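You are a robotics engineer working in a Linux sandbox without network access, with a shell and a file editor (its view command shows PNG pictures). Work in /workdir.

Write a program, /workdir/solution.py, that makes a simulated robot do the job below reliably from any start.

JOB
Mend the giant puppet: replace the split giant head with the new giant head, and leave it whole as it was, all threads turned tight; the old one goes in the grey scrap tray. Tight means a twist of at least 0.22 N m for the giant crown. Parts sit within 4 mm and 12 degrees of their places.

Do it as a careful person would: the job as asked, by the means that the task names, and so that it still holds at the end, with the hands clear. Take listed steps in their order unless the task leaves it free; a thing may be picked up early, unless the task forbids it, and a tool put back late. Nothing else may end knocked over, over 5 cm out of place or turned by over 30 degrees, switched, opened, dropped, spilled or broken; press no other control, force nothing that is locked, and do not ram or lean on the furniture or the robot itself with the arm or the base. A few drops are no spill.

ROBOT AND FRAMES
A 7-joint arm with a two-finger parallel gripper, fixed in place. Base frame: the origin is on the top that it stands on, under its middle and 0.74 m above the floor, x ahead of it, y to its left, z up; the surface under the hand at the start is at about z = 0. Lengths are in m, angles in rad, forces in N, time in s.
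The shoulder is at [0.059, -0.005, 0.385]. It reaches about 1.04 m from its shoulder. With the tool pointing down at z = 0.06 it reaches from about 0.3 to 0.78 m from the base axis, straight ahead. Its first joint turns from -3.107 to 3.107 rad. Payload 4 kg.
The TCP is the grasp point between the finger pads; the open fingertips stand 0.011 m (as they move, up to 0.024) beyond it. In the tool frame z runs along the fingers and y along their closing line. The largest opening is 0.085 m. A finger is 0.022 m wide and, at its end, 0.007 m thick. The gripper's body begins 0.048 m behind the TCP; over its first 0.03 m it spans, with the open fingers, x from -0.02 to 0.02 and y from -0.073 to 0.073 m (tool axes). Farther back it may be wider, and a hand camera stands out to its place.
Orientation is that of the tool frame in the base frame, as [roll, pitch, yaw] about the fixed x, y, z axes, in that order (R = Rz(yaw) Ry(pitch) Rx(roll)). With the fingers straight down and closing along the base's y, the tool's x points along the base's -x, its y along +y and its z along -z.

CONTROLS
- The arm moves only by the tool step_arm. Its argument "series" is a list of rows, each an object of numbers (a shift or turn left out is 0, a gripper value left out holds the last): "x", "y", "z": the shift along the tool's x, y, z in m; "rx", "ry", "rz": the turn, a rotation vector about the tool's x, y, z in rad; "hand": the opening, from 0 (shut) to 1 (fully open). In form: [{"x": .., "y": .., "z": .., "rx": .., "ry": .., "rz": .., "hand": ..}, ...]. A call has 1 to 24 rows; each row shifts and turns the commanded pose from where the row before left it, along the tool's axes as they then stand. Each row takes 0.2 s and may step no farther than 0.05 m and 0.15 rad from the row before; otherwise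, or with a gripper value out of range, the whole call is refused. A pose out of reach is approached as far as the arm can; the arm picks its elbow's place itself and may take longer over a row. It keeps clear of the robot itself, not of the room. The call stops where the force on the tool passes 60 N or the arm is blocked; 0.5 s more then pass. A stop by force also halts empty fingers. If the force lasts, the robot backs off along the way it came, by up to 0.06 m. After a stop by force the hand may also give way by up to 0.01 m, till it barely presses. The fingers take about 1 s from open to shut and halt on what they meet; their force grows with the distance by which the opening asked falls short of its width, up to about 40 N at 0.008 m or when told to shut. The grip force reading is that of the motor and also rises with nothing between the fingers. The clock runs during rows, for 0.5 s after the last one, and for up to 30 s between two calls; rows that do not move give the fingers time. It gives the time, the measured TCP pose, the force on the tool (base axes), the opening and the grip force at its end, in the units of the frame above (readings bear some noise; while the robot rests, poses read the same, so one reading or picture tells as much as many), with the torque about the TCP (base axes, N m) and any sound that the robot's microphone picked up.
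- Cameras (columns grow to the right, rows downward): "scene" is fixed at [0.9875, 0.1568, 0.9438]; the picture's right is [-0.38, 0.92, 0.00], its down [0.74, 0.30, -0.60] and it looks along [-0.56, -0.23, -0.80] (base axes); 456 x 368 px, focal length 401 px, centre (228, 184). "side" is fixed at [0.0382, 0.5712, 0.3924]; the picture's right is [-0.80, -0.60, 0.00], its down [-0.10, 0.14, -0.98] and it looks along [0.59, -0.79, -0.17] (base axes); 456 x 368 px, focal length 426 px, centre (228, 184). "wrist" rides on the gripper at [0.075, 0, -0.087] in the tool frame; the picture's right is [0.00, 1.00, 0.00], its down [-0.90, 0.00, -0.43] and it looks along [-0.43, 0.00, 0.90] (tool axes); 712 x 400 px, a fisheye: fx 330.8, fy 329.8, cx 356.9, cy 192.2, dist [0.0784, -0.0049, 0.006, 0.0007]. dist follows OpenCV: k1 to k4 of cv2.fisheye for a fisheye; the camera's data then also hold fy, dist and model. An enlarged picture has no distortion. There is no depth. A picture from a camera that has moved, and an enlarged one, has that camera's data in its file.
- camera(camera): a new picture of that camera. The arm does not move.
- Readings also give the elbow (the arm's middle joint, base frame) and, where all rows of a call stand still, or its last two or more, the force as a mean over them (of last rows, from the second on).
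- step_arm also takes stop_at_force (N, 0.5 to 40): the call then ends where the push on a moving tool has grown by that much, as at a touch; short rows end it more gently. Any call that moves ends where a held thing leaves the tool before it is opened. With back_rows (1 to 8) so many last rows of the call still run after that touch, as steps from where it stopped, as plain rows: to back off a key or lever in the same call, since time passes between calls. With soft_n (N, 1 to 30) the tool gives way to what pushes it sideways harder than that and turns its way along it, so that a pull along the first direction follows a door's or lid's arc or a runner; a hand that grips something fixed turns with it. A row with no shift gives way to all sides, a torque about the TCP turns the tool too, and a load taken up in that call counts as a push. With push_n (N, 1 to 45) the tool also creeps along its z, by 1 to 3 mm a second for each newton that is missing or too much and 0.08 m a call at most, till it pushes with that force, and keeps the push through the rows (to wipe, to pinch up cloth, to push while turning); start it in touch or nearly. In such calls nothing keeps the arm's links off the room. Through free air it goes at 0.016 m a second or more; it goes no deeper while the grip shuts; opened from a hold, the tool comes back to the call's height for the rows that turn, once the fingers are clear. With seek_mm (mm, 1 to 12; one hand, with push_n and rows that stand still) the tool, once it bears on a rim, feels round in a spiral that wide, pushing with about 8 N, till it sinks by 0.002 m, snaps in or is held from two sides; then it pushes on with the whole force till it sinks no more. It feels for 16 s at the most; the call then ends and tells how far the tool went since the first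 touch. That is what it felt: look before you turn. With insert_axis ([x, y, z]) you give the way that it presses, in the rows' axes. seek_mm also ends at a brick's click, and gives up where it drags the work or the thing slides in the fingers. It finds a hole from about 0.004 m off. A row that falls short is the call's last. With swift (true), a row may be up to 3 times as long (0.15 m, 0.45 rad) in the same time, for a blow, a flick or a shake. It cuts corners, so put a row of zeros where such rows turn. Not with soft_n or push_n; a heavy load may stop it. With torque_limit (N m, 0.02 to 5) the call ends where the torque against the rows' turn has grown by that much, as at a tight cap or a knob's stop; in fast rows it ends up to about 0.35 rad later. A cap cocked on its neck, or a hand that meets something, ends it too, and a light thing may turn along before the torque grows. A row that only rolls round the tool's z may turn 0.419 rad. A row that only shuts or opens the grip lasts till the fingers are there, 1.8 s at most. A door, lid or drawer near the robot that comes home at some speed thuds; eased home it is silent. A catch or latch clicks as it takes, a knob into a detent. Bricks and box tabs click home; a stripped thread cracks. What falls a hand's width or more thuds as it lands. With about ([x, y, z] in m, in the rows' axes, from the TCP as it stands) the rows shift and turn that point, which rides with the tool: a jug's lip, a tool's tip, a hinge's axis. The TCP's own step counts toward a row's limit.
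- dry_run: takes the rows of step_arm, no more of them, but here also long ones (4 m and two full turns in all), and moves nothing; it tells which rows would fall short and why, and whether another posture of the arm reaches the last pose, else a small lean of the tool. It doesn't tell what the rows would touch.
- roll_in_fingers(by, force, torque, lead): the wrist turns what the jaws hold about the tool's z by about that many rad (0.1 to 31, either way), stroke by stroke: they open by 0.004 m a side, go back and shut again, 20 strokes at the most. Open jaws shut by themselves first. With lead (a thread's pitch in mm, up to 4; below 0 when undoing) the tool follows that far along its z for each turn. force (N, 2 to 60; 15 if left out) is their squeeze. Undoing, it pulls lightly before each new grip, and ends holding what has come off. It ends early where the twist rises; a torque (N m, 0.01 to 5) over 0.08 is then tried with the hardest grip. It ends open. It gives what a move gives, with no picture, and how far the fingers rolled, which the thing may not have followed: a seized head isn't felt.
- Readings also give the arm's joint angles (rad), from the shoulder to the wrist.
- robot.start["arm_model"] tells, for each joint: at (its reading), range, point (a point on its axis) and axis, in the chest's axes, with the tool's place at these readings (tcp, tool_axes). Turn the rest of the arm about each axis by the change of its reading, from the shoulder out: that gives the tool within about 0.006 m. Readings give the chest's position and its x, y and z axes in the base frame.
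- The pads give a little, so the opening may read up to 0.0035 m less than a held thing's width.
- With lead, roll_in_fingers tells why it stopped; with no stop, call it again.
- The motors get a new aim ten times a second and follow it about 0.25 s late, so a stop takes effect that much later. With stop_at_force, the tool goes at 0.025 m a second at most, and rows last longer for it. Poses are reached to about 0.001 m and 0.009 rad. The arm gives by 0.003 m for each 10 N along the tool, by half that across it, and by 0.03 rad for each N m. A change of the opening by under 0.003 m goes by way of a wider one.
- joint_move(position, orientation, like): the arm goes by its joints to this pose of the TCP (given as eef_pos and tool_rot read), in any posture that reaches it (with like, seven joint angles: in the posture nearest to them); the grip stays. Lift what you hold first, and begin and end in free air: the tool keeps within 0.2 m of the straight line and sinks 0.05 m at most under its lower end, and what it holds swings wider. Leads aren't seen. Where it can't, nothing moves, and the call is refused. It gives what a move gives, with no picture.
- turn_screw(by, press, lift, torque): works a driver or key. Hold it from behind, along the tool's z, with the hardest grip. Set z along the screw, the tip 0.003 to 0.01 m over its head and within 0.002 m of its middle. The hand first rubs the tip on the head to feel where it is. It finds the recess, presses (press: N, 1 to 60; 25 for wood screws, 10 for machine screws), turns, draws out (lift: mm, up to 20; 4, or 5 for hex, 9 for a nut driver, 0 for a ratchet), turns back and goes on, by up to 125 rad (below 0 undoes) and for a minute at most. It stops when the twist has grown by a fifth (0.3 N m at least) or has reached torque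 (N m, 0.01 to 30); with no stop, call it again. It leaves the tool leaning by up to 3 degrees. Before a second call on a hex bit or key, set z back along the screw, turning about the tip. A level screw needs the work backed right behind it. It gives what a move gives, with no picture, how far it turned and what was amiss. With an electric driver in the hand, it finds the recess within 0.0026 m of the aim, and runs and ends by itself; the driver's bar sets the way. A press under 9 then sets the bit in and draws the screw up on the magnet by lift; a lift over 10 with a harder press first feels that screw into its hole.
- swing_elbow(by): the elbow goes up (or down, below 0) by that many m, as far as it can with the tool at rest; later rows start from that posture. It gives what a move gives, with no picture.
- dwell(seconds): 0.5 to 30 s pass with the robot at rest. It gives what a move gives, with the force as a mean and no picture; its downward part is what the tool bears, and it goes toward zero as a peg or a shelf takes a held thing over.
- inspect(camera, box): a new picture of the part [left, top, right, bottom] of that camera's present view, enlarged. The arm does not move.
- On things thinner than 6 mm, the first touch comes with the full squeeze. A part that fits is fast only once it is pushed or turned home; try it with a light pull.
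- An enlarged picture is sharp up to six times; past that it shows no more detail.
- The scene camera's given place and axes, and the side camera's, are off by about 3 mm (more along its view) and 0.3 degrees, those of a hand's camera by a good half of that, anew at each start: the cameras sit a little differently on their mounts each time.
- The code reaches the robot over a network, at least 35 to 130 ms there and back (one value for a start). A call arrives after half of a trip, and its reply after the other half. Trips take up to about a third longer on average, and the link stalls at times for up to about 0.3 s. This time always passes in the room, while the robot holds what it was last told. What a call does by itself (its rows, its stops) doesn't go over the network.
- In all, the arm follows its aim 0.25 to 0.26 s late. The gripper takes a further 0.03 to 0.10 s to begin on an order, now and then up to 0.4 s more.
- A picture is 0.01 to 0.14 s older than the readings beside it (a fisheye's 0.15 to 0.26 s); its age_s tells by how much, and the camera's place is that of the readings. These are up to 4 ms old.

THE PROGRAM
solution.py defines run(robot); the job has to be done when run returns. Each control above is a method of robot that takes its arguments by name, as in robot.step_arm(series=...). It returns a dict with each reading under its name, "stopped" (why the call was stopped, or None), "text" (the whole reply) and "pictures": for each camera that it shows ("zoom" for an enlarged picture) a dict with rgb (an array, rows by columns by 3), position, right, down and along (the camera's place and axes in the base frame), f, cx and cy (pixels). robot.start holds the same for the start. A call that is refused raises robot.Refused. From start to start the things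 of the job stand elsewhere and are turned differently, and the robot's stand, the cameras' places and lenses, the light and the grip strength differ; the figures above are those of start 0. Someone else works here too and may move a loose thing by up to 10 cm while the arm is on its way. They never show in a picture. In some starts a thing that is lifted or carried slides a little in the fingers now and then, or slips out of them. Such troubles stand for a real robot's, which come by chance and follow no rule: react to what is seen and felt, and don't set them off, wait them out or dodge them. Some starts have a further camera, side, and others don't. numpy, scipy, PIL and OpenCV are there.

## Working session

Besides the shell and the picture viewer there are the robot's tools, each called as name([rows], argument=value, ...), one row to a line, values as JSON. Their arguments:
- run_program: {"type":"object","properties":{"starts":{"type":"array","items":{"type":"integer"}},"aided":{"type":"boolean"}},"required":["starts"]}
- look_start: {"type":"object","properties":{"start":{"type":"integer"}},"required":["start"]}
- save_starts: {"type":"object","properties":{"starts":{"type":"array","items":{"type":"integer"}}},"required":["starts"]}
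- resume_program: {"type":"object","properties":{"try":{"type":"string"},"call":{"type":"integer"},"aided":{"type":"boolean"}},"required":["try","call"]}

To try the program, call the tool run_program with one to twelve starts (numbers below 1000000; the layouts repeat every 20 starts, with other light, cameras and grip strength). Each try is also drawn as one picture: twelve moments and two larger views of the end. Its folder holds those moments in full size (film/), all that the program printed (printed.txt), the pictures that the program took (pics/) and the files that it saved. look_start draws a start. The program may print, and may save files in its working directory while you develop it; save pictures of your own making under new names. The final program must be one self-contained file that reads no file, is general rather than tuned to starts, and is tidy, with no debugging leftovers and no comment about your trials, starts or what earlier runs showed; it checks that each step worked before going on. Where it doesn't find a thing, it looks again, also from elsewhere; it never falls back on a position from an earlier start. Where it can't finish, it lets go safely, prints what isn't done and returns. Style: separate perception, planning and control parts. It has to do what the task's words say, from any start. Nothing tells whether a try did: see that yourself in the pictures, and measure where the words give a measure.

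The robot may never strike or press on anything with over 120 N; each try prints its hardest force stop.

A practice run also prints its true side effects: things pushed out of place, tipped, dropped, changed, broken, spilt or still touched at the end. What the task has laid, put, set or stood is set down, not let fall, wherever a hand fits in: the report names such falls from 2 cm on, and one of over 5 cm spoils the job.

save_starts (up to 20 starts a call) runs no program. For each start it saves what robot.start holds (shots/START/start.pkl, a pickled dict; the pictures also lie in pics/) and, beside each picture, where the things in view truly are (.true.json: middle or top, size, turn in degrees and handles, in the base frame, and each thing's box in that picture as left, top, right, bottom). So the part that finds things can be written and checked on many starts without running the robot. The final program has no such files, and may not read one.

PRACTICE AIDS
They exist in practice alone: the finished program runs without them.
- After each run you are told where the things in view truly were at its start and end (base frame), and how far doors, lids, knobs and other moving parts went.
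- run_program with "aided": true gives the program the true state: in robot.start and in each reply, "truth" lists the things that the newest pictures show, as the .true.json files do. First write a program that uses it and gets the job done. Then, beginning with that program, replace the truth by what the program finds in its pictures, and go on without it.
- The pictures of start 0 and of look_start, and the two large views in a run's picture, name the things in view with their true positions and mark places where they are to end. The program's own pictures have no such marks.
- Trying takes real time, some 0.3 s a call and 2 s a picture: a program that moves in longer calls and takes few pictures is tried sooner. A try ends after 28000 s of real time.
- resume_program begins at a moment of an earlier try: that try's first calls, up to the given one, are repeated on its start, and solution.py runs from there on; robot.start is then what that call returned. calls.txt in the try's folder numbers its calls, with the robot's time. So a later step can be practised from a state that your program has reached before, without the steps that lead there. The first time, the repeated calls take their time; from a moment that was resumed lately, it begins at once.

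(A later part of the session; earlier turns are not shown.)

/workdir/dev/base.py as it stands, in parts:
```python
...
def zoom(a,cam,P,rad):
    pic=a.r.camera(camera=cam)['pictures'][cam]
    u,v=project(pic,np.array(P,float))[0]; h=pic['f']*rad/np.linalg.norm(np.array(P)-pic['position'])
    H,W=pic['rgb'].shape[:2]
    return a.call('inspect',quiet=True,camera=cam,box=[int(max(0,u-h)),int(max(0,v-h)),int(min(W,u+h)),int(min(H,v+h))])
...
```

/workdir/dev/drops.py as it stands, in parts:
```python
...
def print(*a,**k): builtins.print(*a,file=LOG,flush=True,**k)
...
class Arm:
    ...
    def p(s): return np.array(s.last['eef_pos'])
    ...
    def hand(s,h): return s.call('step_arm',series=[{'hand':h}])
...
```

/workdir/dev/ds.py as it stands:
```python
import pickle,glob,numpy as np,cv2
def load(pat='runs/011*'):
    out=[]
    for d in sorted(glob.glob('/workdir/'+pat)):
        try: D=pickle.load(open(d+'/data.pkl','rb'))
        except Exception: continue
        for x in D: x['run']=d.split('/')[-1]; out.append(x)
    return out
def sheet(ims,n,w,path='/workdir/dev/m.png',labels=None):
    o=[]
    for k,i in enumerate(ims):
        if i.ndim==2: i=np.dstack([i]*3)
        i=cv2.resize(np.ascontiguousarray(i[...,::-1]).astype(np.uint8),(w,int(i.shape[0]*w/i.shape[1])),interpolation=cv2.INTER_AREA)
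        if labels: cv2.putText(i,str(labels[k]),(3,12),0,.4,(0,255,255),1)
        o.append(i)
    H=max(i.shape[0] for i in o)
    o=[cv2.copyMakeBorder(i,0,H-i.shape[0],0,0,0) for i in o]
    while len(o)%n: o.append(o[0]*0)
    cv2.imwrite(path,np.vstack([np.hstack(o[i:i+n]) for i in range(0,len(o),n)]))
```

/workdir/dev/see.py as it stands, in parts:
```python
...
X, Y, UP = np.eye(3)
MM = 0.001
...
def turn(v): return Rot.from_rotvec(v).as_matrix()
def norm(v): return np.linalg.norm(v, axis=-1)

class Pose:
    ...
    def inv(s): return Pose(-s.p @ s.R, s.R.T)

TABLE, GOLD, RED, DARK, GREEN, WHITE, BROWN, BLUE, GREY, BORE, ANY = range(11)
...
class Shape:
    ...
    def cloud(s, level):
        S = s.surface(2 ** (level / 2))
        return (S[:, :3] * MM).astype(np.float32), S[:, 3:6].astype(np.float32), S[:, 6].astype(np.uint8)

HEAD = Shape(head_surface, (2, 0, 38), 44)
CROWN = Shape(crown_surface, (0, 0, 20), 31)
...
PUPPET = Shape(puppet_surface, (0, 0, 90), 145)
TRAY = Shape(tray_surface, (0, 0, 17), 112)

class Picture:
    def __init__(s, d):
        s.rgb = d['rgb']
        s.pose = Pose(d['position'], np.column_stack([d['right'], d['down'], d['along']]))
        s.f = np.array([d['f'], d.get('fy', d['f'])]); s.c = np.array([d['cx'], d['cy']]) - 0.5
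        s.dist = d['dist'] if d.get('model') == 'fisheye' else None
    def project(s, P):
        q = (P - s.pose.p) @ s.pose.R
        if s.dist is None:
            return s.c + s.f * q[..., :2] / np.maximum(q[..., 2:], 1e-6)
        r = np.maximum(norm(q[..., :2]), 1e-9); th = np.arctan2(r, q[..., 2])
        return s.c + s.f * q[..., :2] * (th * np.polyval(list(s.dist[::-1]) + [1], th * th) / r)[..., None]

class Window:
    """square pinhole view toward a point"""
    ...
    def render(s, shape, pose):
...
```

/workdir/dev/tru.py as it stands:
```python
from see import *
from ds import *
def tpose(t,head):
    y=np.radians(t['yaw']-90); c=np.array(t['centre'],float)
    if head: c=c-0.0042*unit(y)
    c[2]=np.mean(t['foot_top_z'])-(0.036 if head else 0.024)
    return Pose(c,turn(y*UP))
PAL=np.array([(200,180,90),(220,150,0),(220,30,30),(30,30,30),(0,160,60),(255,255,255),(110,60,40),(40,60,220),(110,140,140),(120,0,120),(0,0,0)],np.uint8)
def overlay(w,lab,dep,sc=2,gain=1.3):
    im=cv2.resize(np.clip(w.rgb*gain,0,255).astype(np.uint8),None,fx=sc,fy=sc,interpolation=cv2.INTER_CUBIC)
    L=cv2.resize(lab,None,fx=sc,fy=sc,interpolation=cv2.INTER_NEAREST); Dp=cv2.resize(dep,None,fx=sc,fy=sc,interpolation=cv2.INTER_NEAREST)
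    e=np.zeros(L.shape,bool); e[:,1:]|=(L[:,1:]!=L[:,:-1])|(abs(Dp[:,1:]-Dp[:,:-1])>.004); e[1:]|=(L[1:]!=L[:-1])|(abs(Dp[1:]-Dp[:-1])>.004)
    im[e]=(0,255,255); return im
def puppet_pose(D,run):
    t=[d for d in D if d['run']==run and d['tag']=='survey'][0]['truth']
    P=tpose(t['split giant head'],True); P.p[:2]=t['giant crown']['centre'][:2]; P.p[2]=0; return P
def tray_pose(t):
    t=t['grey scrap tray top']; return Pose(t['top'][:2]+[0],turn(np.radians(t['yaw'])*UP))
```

View /workdir/dev/m.png

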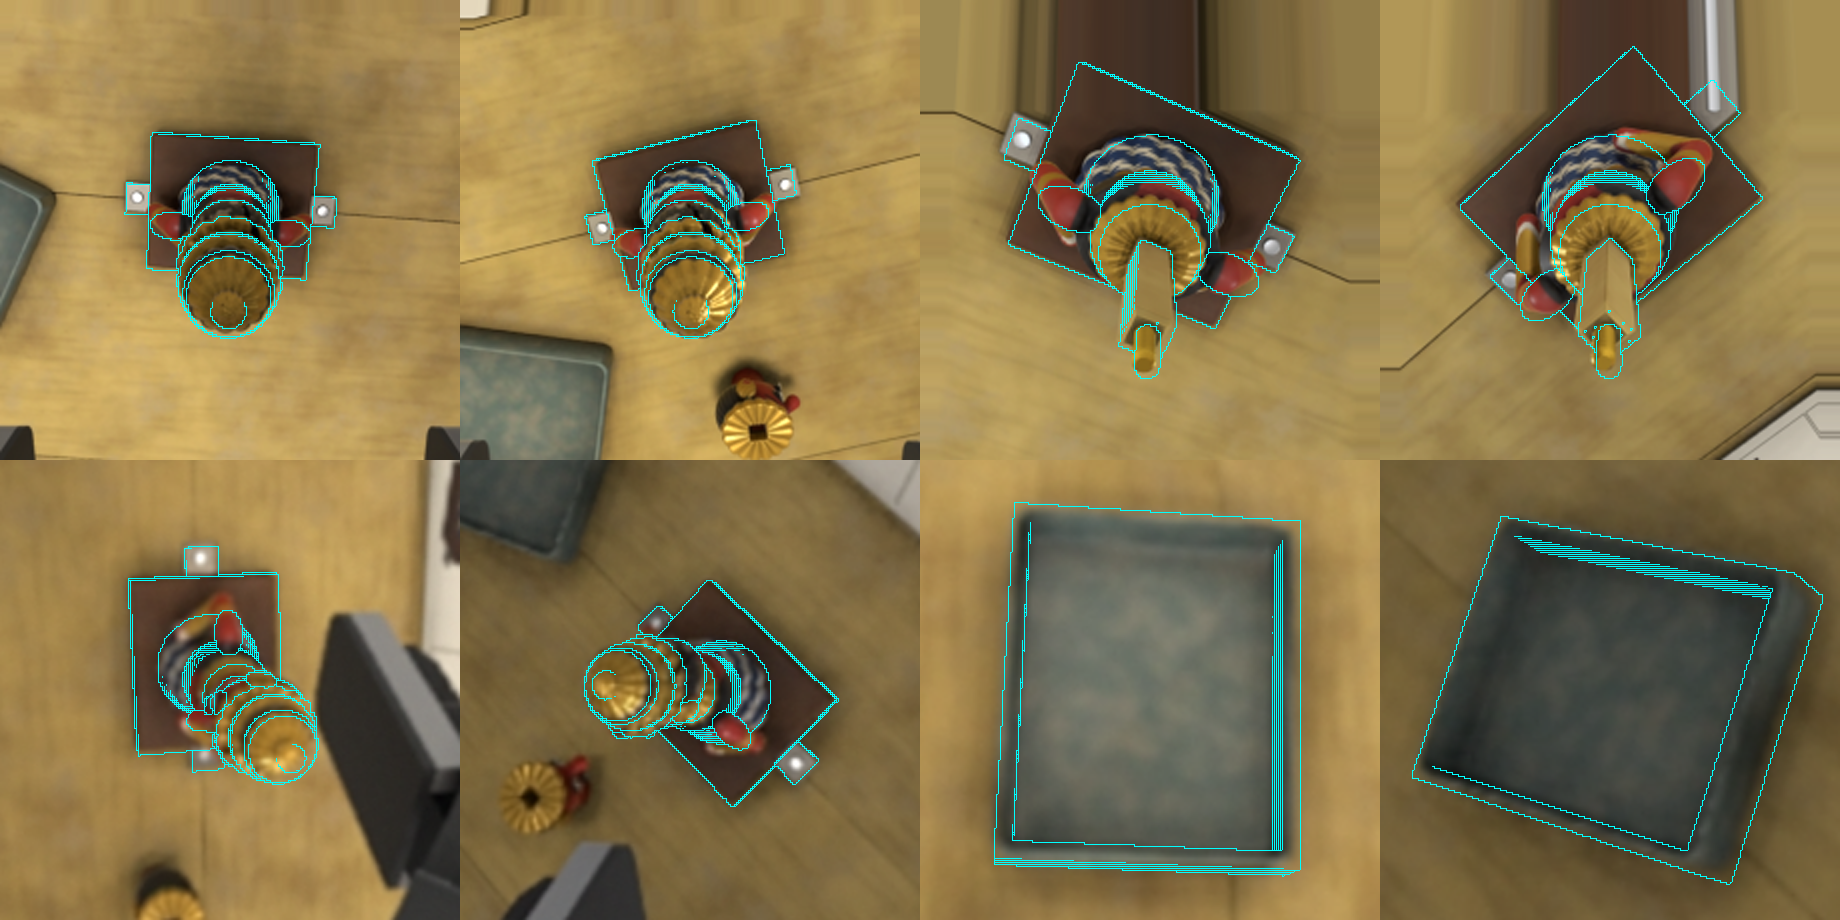

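```bash
cd /workdir/dev; cat > v3.py <<'E'
from tru import *
import matplotlib; 
E
python v3.py; cat > v3.py <<'E'
from tru import *
D=load('runs/01[12]*')
def feat(rgb):
    L=np.log(rgb.astype(np.float32)+6); return np.stack([L[...,0]-L[...,1],L[...,2]-L[...,1],L[...,1]],-1)
def tableref(rgb):
    F=feat(cv2.resize(rgb,None,fx=.25,fy=.25,interpolation=cv2.INTER_AREA)).reshape(-1,3)
    return np.median(F[(F[:,1]<-0.35)&(F[:,2]>3.7)],0)
S={k:[] for k in range(10)}
refs={}
rng=np.random.default_rng(0)
for d in D:
    tag=d['tag']; T=d['truth']
    if tag in('new_near','new_far','new_held','new_home'): sh,P=HEAD,tpose(T['new giant head'],1); ok=T['new giant head']['tilt']<2
    elif tag in('crownA','crownB','crown_table','crown_near','crown_far','crown_held'): sh,P=CROWN,tpose(T['giant crown'],0); ok=T['giant crown']['tilt']<2
    elif tag=='puppet': sh,P=PUPPET,puppet_pose(D,d['run']); ok=1
    elif tag=='survey': sh,P=TRAY,tray_pose(T); ok=1
    else: continue
    if not ok: continue
    ref=tableref(d['pic']['rgb']); refs.setdefault(d['run'],[]).append(ref)
    pic=Picture(d['zoom'] or d['pic'])
    w=Window(pic,P(sh.centre),sh.radius*1.1,100); w0=Window(Picture(d['pic']),P(sh.centre),sh.radius*1.1,100)
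    F=feat(w.rgb*w0.rgb[w.valid].mean()/w.rgb[w.valid].mean())-ref
    lab,dep=w.render(sh,P)
    for k in range(11):
        m=(cv2.erode((lab==k).astype(np.uint8),np.ones((5,5) if k!=ANY else (9,9)))>0)&w.valid
        if k==ANY:
            if tag not in('new_near','new_far','crown_table','crown_near','crown_far'): continue
        elif k==TABLE: continue
        if 'held' in tag: m[:,:25]=0; m[:,75:]=0
        if m.sum(): x=F[m]; S[k%10].append(x[rng.permutation(len(x))[:300]])
for r,v in refs.items(): print(r,np.mean(v,0).round(2),np.std(v,0).round(3))
ims=[]
names='TABLE GOLD RED DARK GREEN WHITE BROWN BLUE GREY BORE'.split()
for k in range(10):
    if not S[k]: continue
    x=np.vstack(S[k]); print(names[k],len(x),np.percentile(x,[5,25,50,75,95],axis=0).T.round(2).tolist())
for ax,ay,rx,ry in ((0,1,(-.8,1.4),(-1.2,1.2)),(2,1,(-2.2,1),(-1.2,1.2)),(2,0,(-2.2,1),(-.8,1.4))):
    im=np.full((600,600,3),90,np.uint8)
    for k in (8,6,3,2,1,0,4):
        if not S[k]: continue
        x=np.vstack(S[k]); x=x[rng.permutation(len(x))[:5000]]
        u=((x[:,ax]-rx[0])/(rx[1]-rx[0])*599).astype(int).clip(0,599); v=599-((x[:,ay]-ry[0])/(ry[1]-ry[0])*599).astype(int).clip(0,599)
        im[v,u]=PAL[k] if k else (255,255,255)
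    ims.append(im)
sheet(ims,3,600)
E
python v3.py
```

```text
011_start1 [ 0.17 -0.49  4.94] [0.001 0.001 0.04 ]
011_start10 [ 0.16 -0.46  4.98] [0.002 0.004 0.04 ]
011_start12 [ 0.18 -0.53  4.67] [0.002 0.005 0.054]
011_start15 [ 0.19 -0.52  4.89] [0.003 0.004 0.061]
011_start16 [ 0.14 -0.49  4.86] [0.002 0.005 0.068]
011_start17 [ 0.18 -0.53  4.88] [0.002 0.002 0.051]
011_start2 [ 0.22 -0.58  4.71] [0.002 0.004 0.06 ]
011_start3 [ 0.25 -0.54  4.69] [0.002 0.004 0.061]
011_start4 [ 0.17 -0.44  4.69] [0.002 0.003 0.073]
011_start6 [ 0.12 -0.45  4.83] [0.002 0.004 0.055]
011_start7 [ 0.17 -0.47  4.55] [0.002 0.004 0.087]
011_start8 [ 0.13 -0.45  4.9 ] [0.002 0.003 0.064]
012_start0 [ 0.16 -0.48  4.62] [0.002 0.004 0.08 ]
012_start11 [ 0.17 -0.48  4.64] [0.002 0.003 0.088]
012_start13 [ 0.2  -0.55  4.68] [0.002 0.003 0.034]
012_start14 [ 0.18 -0.54  4.86] [0.001 0.001 0.046]
012_start18 [ 0.15 -0.49  4.59] [0.001 0.002 0.048]
012_start19 [ 0.15 -0.44  4.8 ] [0.001 0.003 0.062]
012_start24 [ 0.23 -0.53  4.78] [0.    0.002 0.038]
012_start9 [ 0.19 -0.49  4.81] [0.001 0.002 0.031]
TABLE 17100 [[-0.01, -0.0, 0.01, 0.02, 0.03], [-0.05, -0.02, -0.01, 0.01, 0.05], [-0.63, -0.4, -0.28, -0.16, -0.01]]
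GOLD 42918 [[0.04, 0.07, 0.09, 0.11, 0.15], [-0.5, -0.39, -0.33, -0.29, -0.1], [-0.96, -0.59, -0.42, -0.27, -0.01]]
RED 3378 [[0.41, 0.6, 0.67, 0.74, 0.83], [0.12, 0.27, 0.33, 0.37, 0.41], [-1.46, -1.24, -1.11, -0.95, -0.7]]
DARK 7574 [[-0.15, -0.1, -0.05, -0.01, 0.07], [0.01, 0.16, 0.28, 0.37, 0.45], [-1.54, -1.3, -1.18, -1.05, -0.75]]
WHITE 15 [[-0.18, -0.15, -0.15, -0.12, -0.08], [0.32, 0.39, 0.46, 0.47, 0.49], [-0.36, 0.15, 0.37, 0.51, 0.6]]
BROWN 2370 [[0.09, 0.11, 0.13, 0.14, 0.16], [0.2, 0.22, 0.24, 0.26, 0.31], [-1.19, -1.0, -0.93, -0.87, -0.78]]
BLUE 28 [[-0.18, -0.15, -0.13, -0.12, -0.12], [0.38, 0.4, 0.42, 0.45, 0.54], [-0.77, -0.48, -0.4, -0.3, -0.24]]
GREY 6000 [[-0.27, -0.24, -0.22, -0.21, -0.18], [0.37, 0.39, 0.41, 0.42, 0.44], [-0.71, -0.44, -0.3, -0.21, -0.12]]
BORE 3366 [[0.01, 0.09, 0.17, 0.32, 0.54], [-1.05, -0.65, -0.49, -0.25, -0.03], [-2.1, -1.55, -1.23, -0.77, -0.26]]Traceback (most recent call last):
  File "/workdir/dev/v3.py", line 2, in <module>
    import matplotlib;
    ^^^^^^^^^^^^^^^^^
ModuleNotFoundError: No module named 'matplotlib'
```

View /workdir/dev/m.png

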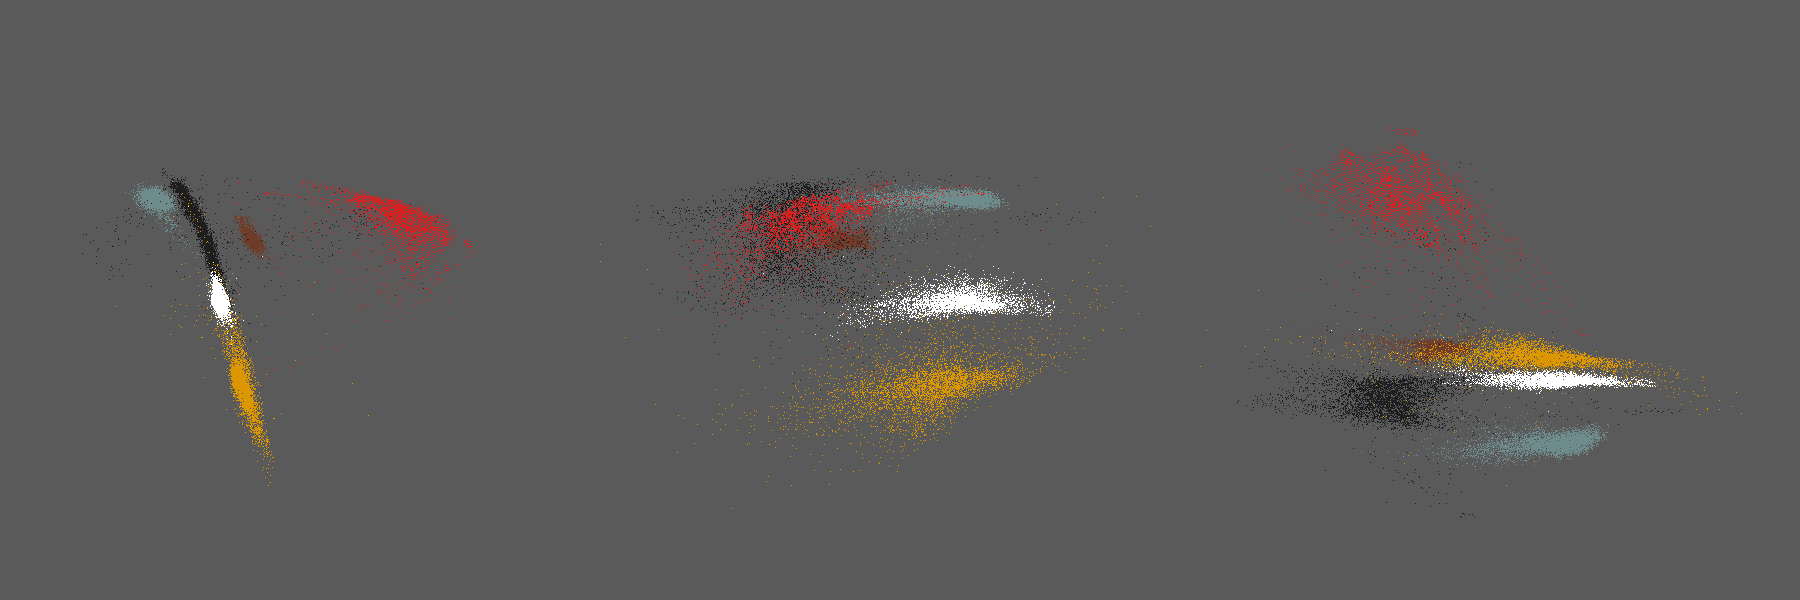

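```bash
cd /workdir/dev; python - <<'E'
s=open('see.py').read()
a=s.index('class Picture')
s=s[:a]+'''
# mean and spread of (redness, blueness, lightness), relative to the table
TONES = np.array([
    [(0.00, 0.00, -0.15), (0.025, 0.05, 0.40)],
    [(0.00, -0.34, -0.40), (0.04, 0.13, 0.55)],
    [(0.70, 0.30, -1.00), (0.20, 0.16, 0.45)],
    [(0.02, 0.30, -1.25), (0.05, 0.18, 0.30)],
    [(-0.35, 0.00, -0.55), (0.14, 0.20, 0.50)],
    [(0.00, 0.43, 0.05), (0.045, 0.10, 0.40)],
    [(0.20, 0.24, -0.93), (0.04, 0.07, 0.30)],
    [(-0.12, 0.75, -0.55), (0.12, 0.22, 0.45)],
    [(-0.105, 0.40, -0.40), (0.03, 0.06, 0.40)],
    [(0.05, -0.45, -1.45), (0.09, 0.40, 0.40)]], np.float32)

def tones(rgb):
    r, g, b = np.moveaxis(np.log(np.asarray(rgb, np.float32) + 6), -1, 0)
    return np.stack([r - g + 0.28 * (b - g), b - g, g], -1)

def paint_odds(tone):
    d = (tone[..., None, :] - TONES[:, 0]) / TONES[:, 1]
    like = (1 + (d * d).sum(-1) / 8) ** -5.5 / TONES[:, 1].prod(1) ** 0.7
    return like / like.sum(-1, keepdims=True)

def table_tone(rgb, known=None):
    t = tones(cv2.resize(rgb, None, fx=0.25, fy=0.25, interpolation=cv2.INTER_AREA)).reshape(-1, 3)
    guess = np.median(t[t[:, 1] < np.percentile(t[:, 1], 30)], 0) if known is None else known
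    near = t[np.argsort(norm((t - guess)[:, :2]))[:len(t) // 6]]
    return np.median(near, 0) if known is None else np.r_[known[:2], np.median(near[:, 2])].astype(np.float32)

class Picture:
    def __init__(s, d, shift=np.zeros(3)):
        s.rgb = d['rgb'].astype(np.float32)
        s.pose = Pose(d['position'] + shift, np.column_stack([d['right'], d['down'], d['along']]))
        s.f = np.array([d['f'], d.get('fy', d['f'])]); s.c = np.array([d['cx'], d['cy']]) - 0.5
        s.dist = d['dist'] if d.get('model') == 'fisheye' else None
    def project(s, P):
        q = (P - s.pose.p) @ s.pose.R
        if s.dist is None:
            return s.c + s.f * q[..., :2] / np.maximum(q[..., 2:], 1e-6)
        r = np.maximum(norm(q[..., :2]), 1e-9); th = np.arctan2(r, q[..., 2])
        return s.c + s.f * q[..., :2] * (th * np.polyval(list(s.dist[::-1]) + [1], th * th) / r)[..., None]
    def sample(s, P, f):
        uv = s.project(P).astype(np.float32)
        rgb = s.rgb
        if s.f[0] > 1.3 * f: rgb = cv2.GaussianBlur(rgb, (0, 0), 0.4 * s.f[0] / f)
        inside = (uv >= 0).all(-1) & (uv <= np.array(rgb.shape[1::-1]) - 1).all(-1)
        return cv2.remap(rgb, uv, None, cv2.INTER_LINEAR, borderMode=cv2.BORDER_REPLICATE), inside, uv

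def hand_blocks(width):
    """corners low, high of blocks that hold the gripper, tool frame"""
    w = width / 2
    tip = 0.025 - 0.014 * (width / 0.085) ** 3
    out = [((-0.038, -0.045, -0.15), (0.038, 0.045, -0.075)), ((-0.02, -0.045, -0.08), (0.02, 0.045, -0.052))]
    for s in (-1, 1):
        for x, y0, y1, z0, z1 in ((0.0115, w - 0.001, w + 0.009, tip - 0.04, tip), (0.009, w, w + 0.016, tip - 0.045, tip - 0.004), (0.02, w + 0.001, w + 0.031, tip - 0.075, tip - 0.036)):
            out.append(((-x, min(s * y0, s * y1), z0), (x, max(s * y0, s * y1), z1)))
    return out

class Shot:
    def __init__(s, pic, zoom, hand, width, table=None, offset=np.zeros(3)):
        shift = hand.R @ offset if hand else 0
        s.hand = hand
        s.wide, s.zoom = Picture(pic, shift), Picture(zoom, shift) if zoom else None
        s.table = table_tone(pic['rgb'], table)
        s.hidden = np.zeros(pic['rgb'].shape[:2], np.uint8)
        for low, high in hand_blocks(width) if hand else []:
            P = np.stack(np.meshgrid(*np.linspace(low, high, 5).T), -1).reshape(-1, 3)
            cv2.fillConvexPoly(s.hidden, cv2.convexHull(np.rint(s.wide.project(hand(P))).astype(np.int32)), 1)

class Window:
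    """square pinhole view toward a point"""
    def __init__(s, shot, target, radius, size):
        eye = shot.wide.pose
        d = target - eye.p; s.range = norm(d); z = d / s.range
        x = np.cross(eye.R[:, 1], z); x /= norm(x)
        s.pose = Pose(eye.p, np.column_stack([x, np.cross(z, x), z]))
        s.size, s.pixel = size, 2 * radius / size
        s.f, s.c = s.range / s.pixel, (size - 1) / 2
        g = (np.arange(size) - s.c) / s.f
        s.rays = np.dstack(list(np.meshgrid(g, g)) + [np.ones((size, size))]) @ s.pose.R.T
        s.rgb, inside, uv = shot.wide.sample(eye.p + s.rays, s.f)
        s.valid = inside & (cv2.remap(shot.hidden, uv, None, cv2.INTER_NEAREST) == 0)
        if shot.zoom:
            rgb, inside, _ = shot.zoom.sample(eye.p + s.rays, s.f)
            if inside.any():
                s.rgb[inside] = rgb[inside] * s.rgb[inside].mean() / rgb[inside].mean()
        s.tone = tones(s.rgb) - shot.table
        s.odds = paint_odds(s.tone)
    def project(s, P):
        q = (P - s.pose.p) @ s.pose.R
        return s.c + s.f * q[..., :2] / q[..., 2:]
    def render(s, shape, pose):
        P, N, paint = shape.cloud(int(np.floor(2 * np.log2(0.7 * s.pixel / MM))))
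        rel = s.pose.inv() * pose
        eye = rel.inv().p.astype(np.float32)
        idx = np.flatnonzero(np.einsum('ij,ij->i', N, eye - P) > 0)
        q = P[idx] @ rel.R.T.astype(np.float32) + rel.p.astype(np.float32)
        u, v = np.rint(s.c + s.f * q[:, :2] / q[:, 2:]).astype(np.int64).T
        ok = (u >= 0) & (u < s.size) & (v >= 0) & (v < s.size) & (q[:, 2] > 0)
        empty = 1 << 62
        key = np.full(s.size ** 2, empty)
        np.minimum.at(key, (v * s.size + u)[ok], ((q[:, 2] * 1e5).astype(np.int64) << 24 | idx)[ok])
        key = key.reshape(s.size, s.size); hit = key < empty
        return np.where(hit, paint[np.where(hit, key & 0xFFFFFF, 0)], ANY).astype(np.uint8), np.where(hit, (key >> 24) * 1e-5, 9.0)

    def outline(s, shape, pose):
        """points on the borders between paints: place, picture normal (outward), paint within and without"""
        paint, depth = s.render(shape, pose)
        paint = cv2.medianBlur(paint, 3)
        out = []
        for k in np.unique(paint)[:-1]:
            soft = cv2.GaussianBlur((paint == k).astype(np.float32), (0, 0), 1.3)
            gx, gy = cv2.Sobel(soft, -1, 1, 0) / 8, cv2.Sobel(soft, -1, 0, 1) / 8
            v, u = np.nonzero((paint == k) & (cv2.erode((paint == k).astype(np.uint8), None) == 0) & (np.hypot(gx, gy) > 0.12))
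            slope = np.hypot(gx[v, u], gy[v, u])
            n = -np.c_[gx[v, u], gy[v, u]] / slope[:, None]
            uv = np.c_[u, v] + n * np.clip((soft[v, u] - 0.5) / slope, 0, 1)[:, None]
            uo, vo = np.clip(np.rint(uv + 1.5 * n), 0, s.size - 1).astype(int).T
            other, drop = paint[vo, uo], depth[vo, uo] - depth[v, u]
            keep = (other != k) & (drop > -0.003) & (depth[v, u] < 9)
            uv -= 0.3 * n * (drop > 0.003)[:, None]
            P = s.pose(np.c_[(uv - s.c) / s.f, np.ones(len(u))] * depth[v, u][:, None])
            out.append(np.c_[P, n, np.full(len(u), k), other][keep])
        return np.vstack(out) if out else np.zeros((0, 7))

    def evidence(s, edges, reach):
        """for each edge point, how well a border fits at each step along its normal"""
        t = np.arange(-reach - 3, reach + 3.1, 0.5)
        uv = (s.project(edges[:, :3])[:, None] + edges[:, None, 3:5] * t[:, None]).astype(np.float32)
        tone = cv2.remap(s.tone, uv, None, cv2.INTER_LINEAR)
        valid = cv2.remap(s.valid.astype(np.float32), uv, None, cv2.INTER_LINEAR) > 0.99
        u, v = np.moveaxis(np.clip(np.rint(uv), 0, s.size - 1).astype(int), -1, 0)
        a, b = edges[:, 5:6].astype(int), edges[:, 6:7].astype(int)
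        inner = s.odds[v, u, a]
        outer = np.where(b == ANY, 1 - inner, s.odds[v, u, b % ANY])
        n = len(t) - 12
        at = lambda A, k: A[:, 6 + k:6 + k + n]
        step = norm((at(tone, 1) - at(tone, -1)) * (2.0, 1.5, 1.0))
        fits = (0.1 + np.maximum(at(inner, -3), at(inner, -6))) * (0.1 + np.maximum(at(outer, 3), at(outer, 6)))
        score = step ** 2 / (step.max(1, keepdims=True) ** 2 + 0.05 ** 2) * fits * (at(valid, -3) & at(valid, 3))
        return t[6:-6], score

def refine(windows, shape, pose, slack, rounds=4, reach=10):
    """slack: spread of the first guess along and about the base axes"""
    start = pose
    prior = np.diag(1 / np.asarray(slack) ** 2)
    for k in range(rounds):
        centre = pose(shape.centre)
        J, S = [], []
        for w in windows:
            edges = w.outline(shape, pose)
            if not len(edges): continue
            t, score = w.evidence(edges, reach)
            q = (edges[:, :3] - w.pose.p) @ w.pose.R
            n = edges[:, 3:5]
            pull = (np.c_[n, -(n * q[:, :2]).sum(1) / q[:, 2]] * w.f / q[:, 2:]) @ w.pose.R.T
            J.append(np.c_[pull, np.cross(edges[:, :3] - centre, pull)]); S.append(score)
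        if not J: break
        J, S = np.vstack(J), np.vstack(S)
        so_far = np.r_[centre - start(shape.centre), Rot.from_matrix(pose.R @ start.R.T).as_rotvec()]
        x = np.zeros(6)
        first = max(reach * 0.6 * 0.55 ** k, 1.2)
        for sigma in np.geomspace(first, max(first / 2.5, 0.8), 12):
            near = S * np.exp(-0.5 * ((t - (J @ x)[:, None]) / sigma) ** 2)
            mass = near.sum(1) + 1e-9
            weight = mass / (mass + 0.3) / (sigma ** 2 + 4) / 4
            x = np.linalg.solve(J.T @ (J * weight[:, None]) + prior, J.T @ (weight * (near @ t) / mass) - prior @ so_far)
        R = turn(x[3:])
        pose = Pose(centre + x[:3] + R @ (pose.p - centre), R @ pose.R)
    return pose
'''
open('see.py','w').write(s)
E
cat >> tru.py <<'E'
_tab={}
def shot(d,D,offset=np.zeros(3)):
    if d['run'] not in _tab: _tab[d['run']]=table_tone([x for x in D if x['run']==d['run'] and x['tag']=='survey'][0]['pic']['rgb'])
    return Shot(d['pic'],d['zoom'],Pose(d['p'],d['R']),d['width'],_tab[d['run']],offset)
def classes(w):
    im=(w.odds@PAL[:10].astype(np.float32)); im[~w.valid]*=0.4; return im.astype(np.uint8)
E
cat > v2.py <<'E'
from tru import *
D=load('runs/01[12]*')
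ims=[]
for tag,k in (('survey',0),('survey',9),('crown_held',3),('new_held',5),('new_near',2),('crownB',7)):
    d=[d for d in D if d['tag']==tag][k]; s=shot(d,D); print(s.table)
    im=d['pic']['rgb'].copy(); e=cv2.morphologyEx(s.hidden,cv2.MORPH_GRADIENT,np.ones((2,2)))>0; im[e]=(0,255,255)
    ims+=[im,(paint_odds(tones(d['pic']['rgb'])-s.table)@PAL[:10]).astype(np.uint8)]
sheet(ims,3*0+2,712); im=cv2.imread('m.png'); cv2.imwrite('m.png',cv2.resize(np.hstack([im[:1200],im[1200:]]),None,fx=.7,fy=.7,interpolation=cv2.INTER_AREA))
E
python v2.py
```

```text
[ 0.03125182 -0.4977095   4.9972124 ]
[-0.00530735 -0.45623732  4.7706847 ]
[ 0.04829143 -0.5254245   4.905275  ]
[ 0.05519567 -0.5810299   4.7361984 ]
[ 0.03067428 -0.5331106   4.727388  ]
[ 0.10154261 -0.54266644  4.75359   ]
```

View /workdir/dev/m.png

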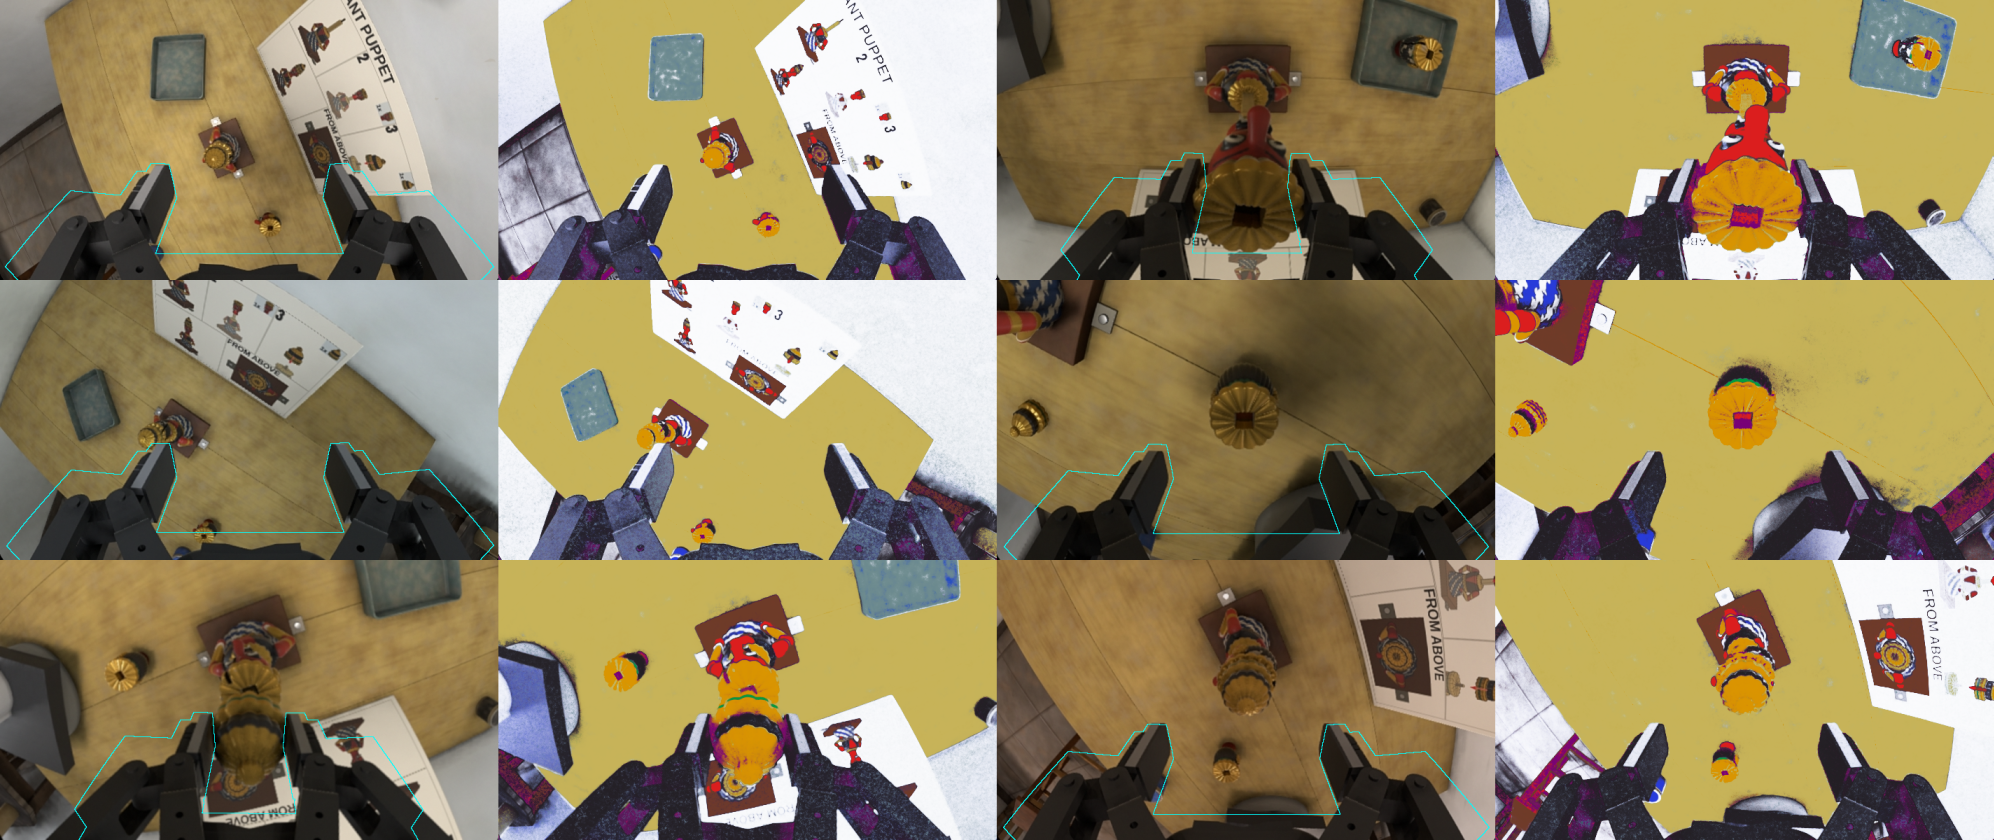

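```bash
cd /workdir/dev; python - <<'E'
s=open('see.py').read()
s=s.replace('''    return like / like.sum(-1, keepdims=True)
''','''    return like / like.sum(-1, keepdims=True) @ LOOKS_LIKE
''')
s=s.replace('''def tones(rgb):''','''LOOKS_LIKE = np.eye(10, dtype=np.float32)
for seen, paint, share in ((BORE, GOLD, 0.5), (BORE, DARK, 0.5), (DARK, BORE, 0.7), (RED, BORE, 0.4), (WHITE, BLUE, 0.7), (BLUE, GREY, 0.5), (WHITE, GREY, 0.2), (BROWN, RED, 0.3)):
    LOOKS_LIKE[seen, paint] = share

def tones(rgb):''')
s=s.replace("((-0.02, -0.045, -0.08), (0.02, 0.045, -0.052))","((-0.02, -0.045, -0.08), (0.02, 0.045, -0.056))")
s=s.replace("((0.0115, w - 0.001, w + 0.009, tip - 0.04, tip), (0.009, w, w + 0.016, tip - 0.045, tip - 0.004), (0.02, w + 0.001, w + 0.031, tip - 0.075, tip - 0.036))","((0.0115, w, w + 0.009, tip - 0.04, tip), (0.009, w + 0.004, w + 0.016, tip - 0.045, tip - 0.004), (0.018, w + 0.003, w + 0.026, tip - 0.075, tip - 0.04))")
open('see.py','w').write(s)
E
cat >> tru.py <<'E'
FREE=[.005]*3+[.15]*3
STAND=[.005,.005,1e-5,1e-5,1e-5,.3]
SHIFT=[.005]*3+[1e-5]*3
def diff(P,T,pt=(0,0,0)):
    return np.r_[(P(pt)-T(pt))*1000,np.degrees(Rot.from_matrix(P.R@T.R.T).as_rotvec())]
np.set_printoptions(precision=1,suppress=True,linewidth=170)
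E
cat > v4.py <<'E'
from tru import *
import time,pickle
D=load('runs/01[12]*')
rng=np.random.default_rng(0)
ims=[]; OFF={}
for run in sorted({d['run'] for d in D}):
    T=puppet_pose(D,run); C=Pose(T.p+0.184*UP)
    A=[];b=[]
    for d in [d for d in D if d['run']==run and d['tag'] in('crownA','crownB','crownC')]:
        s=shot(d,D); P0=Pose(C.p+np.r_[rng.normal(0,.002,2),0]); t=time.time()
        w=Window(s,P0(CROWN.centre),0.04,160); P=refine([w],CROWN,P0,SHIFT)
        A.append(np.c_[np.eye(3)[:,:2],-d['R']]); b.append(P.p-0.184*UP)
        if len(ims)<12 and rng.random()<.3: ims.append(overlay(w,*w.render(CROWN,P),sc=3))
    A=np.vstack(A); b=np.concatenate(b); x=np.linalg.lstsq(A,b)[0]; OFF[run]=x[2:]
    print(run,'xy err',(x[:2]-T.p[:2])*1000,'offset',x[2:]*1000,'res',(A@x-b)*1000,round(time.time()-t,2))
pickle.dump(OFF,open('off.pkl','wb')); print(np.mean(list(OFF.values()),0)*1000,np.std(list(OFF.values()),0)*1000)
sheet(ims,4,480)
E
python v4.py
```

```text
011_start1 xy err [-0.3 -0.7] offset [ 2.4  0.7 -7.5] res [ 0.2  0.1  0.  -0.2 -0.2 -0.4  0.   0.2  0.3] 0.19
011_start10 xy err [ 0.1 -0.3] offset [ 1.3  0.3 -3.4] res [-0.  -0.  -0.6 -0.   0.  -0.2  0.  -0.   0.8] 0.18
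011_start12 xy err [ 0.2 -0.7] offset [ 2.6  0.6 -2.3] res [-0.1 -0.  -0.2  0.1  0.1 -0.3  0.  -0.1  0.4] 0.18
011_start15 xy err [-0.3 -0.4] offset [ 2.7 -0.  -8.3] res [-0.   0.  -0.4  0.  -0.  -0.2 -0.   0.   0.6] 0.19
011_start16 xy err [0.2 0.1] offset [ 1.8  0.1 -5.3] res [ 0.  -0.  -0.3 -0.  -0.   0.1  0.   0.   0.2] 0.17
011_start17 xy err [-0.7 -0.2] offset [ 2.1  1.2 -2. ] res [ 0.1  0.  -0.8 -0.1 -0.1  0.1  0.   0.1  0.7] 0.16
011_start2 xy err [-0.1 -0.7] offset [ 1.  -0.4 -2.1] res [ 0.1 -0.  -0.4 -0.2 -0.1  0.1  0.1  0.1  0.3] 0.14
011_start3 xy err [-0.4 -0.5] offset [ 1.8  1.  -8.6] res [ 0.1  0.  -0.1 -0.  -0.1  0.1 -0.   0.1  0.1] 0.16
011_start4 xy err [ 0.2 -0.1] offset [ 4.  -0.3 -2.7] res [-0.   0.  -0.5  0.  -0.   0.4 -0.  -0.   0.2] 0.16
011_start6 xy err [0.2 0.3] offset [ 1.9 -0.8 -8. ] res [ 0.1 -0.  -0.1 -0.1 -0.  -0.2  0.1  0.   0.4] 0.16
011_start7 xy err [-0.5  0. ] offset [ 1.   1.6 -2.2] res [ 0.1  0.  -0.3 -0.2 -0.2  0.   0.   0.2  0.2] 0.18
011_start8 xy err [-0.4 -0.6] offset [ 1.  -0.9 -3.4] res [ 0.1  0.  -0.4 -0.1 -0.1 -0.1  0.   0.1  0.5] 0.14
012_start0 xy err [-0.2  0.1] offset [-0.4  1.2 -0.8] res [ 0.  -0.  -0.2 -0.1  0.  -0.1  0.   0.   0.3] 0.14
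012_start11 xy err [0.1 0.3] offset [ 0.9  0.4 -4.2] res [-0.  -0.1  0.4 -0.   0.1 -0.3  0.  -0.1 -0.1] 0.19
012_start13 xy err [ 0.4 -0.2] offset [ 5.   0.9 -6.8] res [-0.   0.1 -0.5  0.2 -0.1  0.3 -0.1  0.   0.2] 0.19
012_start14 xy err [ 0.1 -0.1] offset [ 1.9 -0.6 -3.1] res [ 0.  -0.  -0.3 -0.1 -0.   0.1  0.   0.   0.2] 0.18
012_start18 xy err [ 0.5 -0.2] offset [ 1.8 -0.8 -3.9] res [ 0.   0.1 -0.4  0.  -0.1  0.1 -0.   0.   0.3] 0.19
012_start19 xy err [-0.3  0.3] offset [ 3.1  2.6 -2.9] res [ 0.  -0.  -0.3 -0.  -0.  -0.1  0.   0.   0.4] 0.19
012_start24 xy err [ 0.1 -0.4] offset [ 2.6 -0.3 -4. ] res [ 0.1  0.1 -0.9 -0.1 -0.1  0.  -0.   0.1  0.9] 0.19
012_start9 xy err [ 0.  -0.5] offset [ 3.   1.2 -5.1] res [ 0.1  0.  -0.  -0.  -0.1 -0.2 -0.   0.1  0.2] 0.19
[ 2.1  0.4 -4.3] [1.2 0.9 2.3]
```

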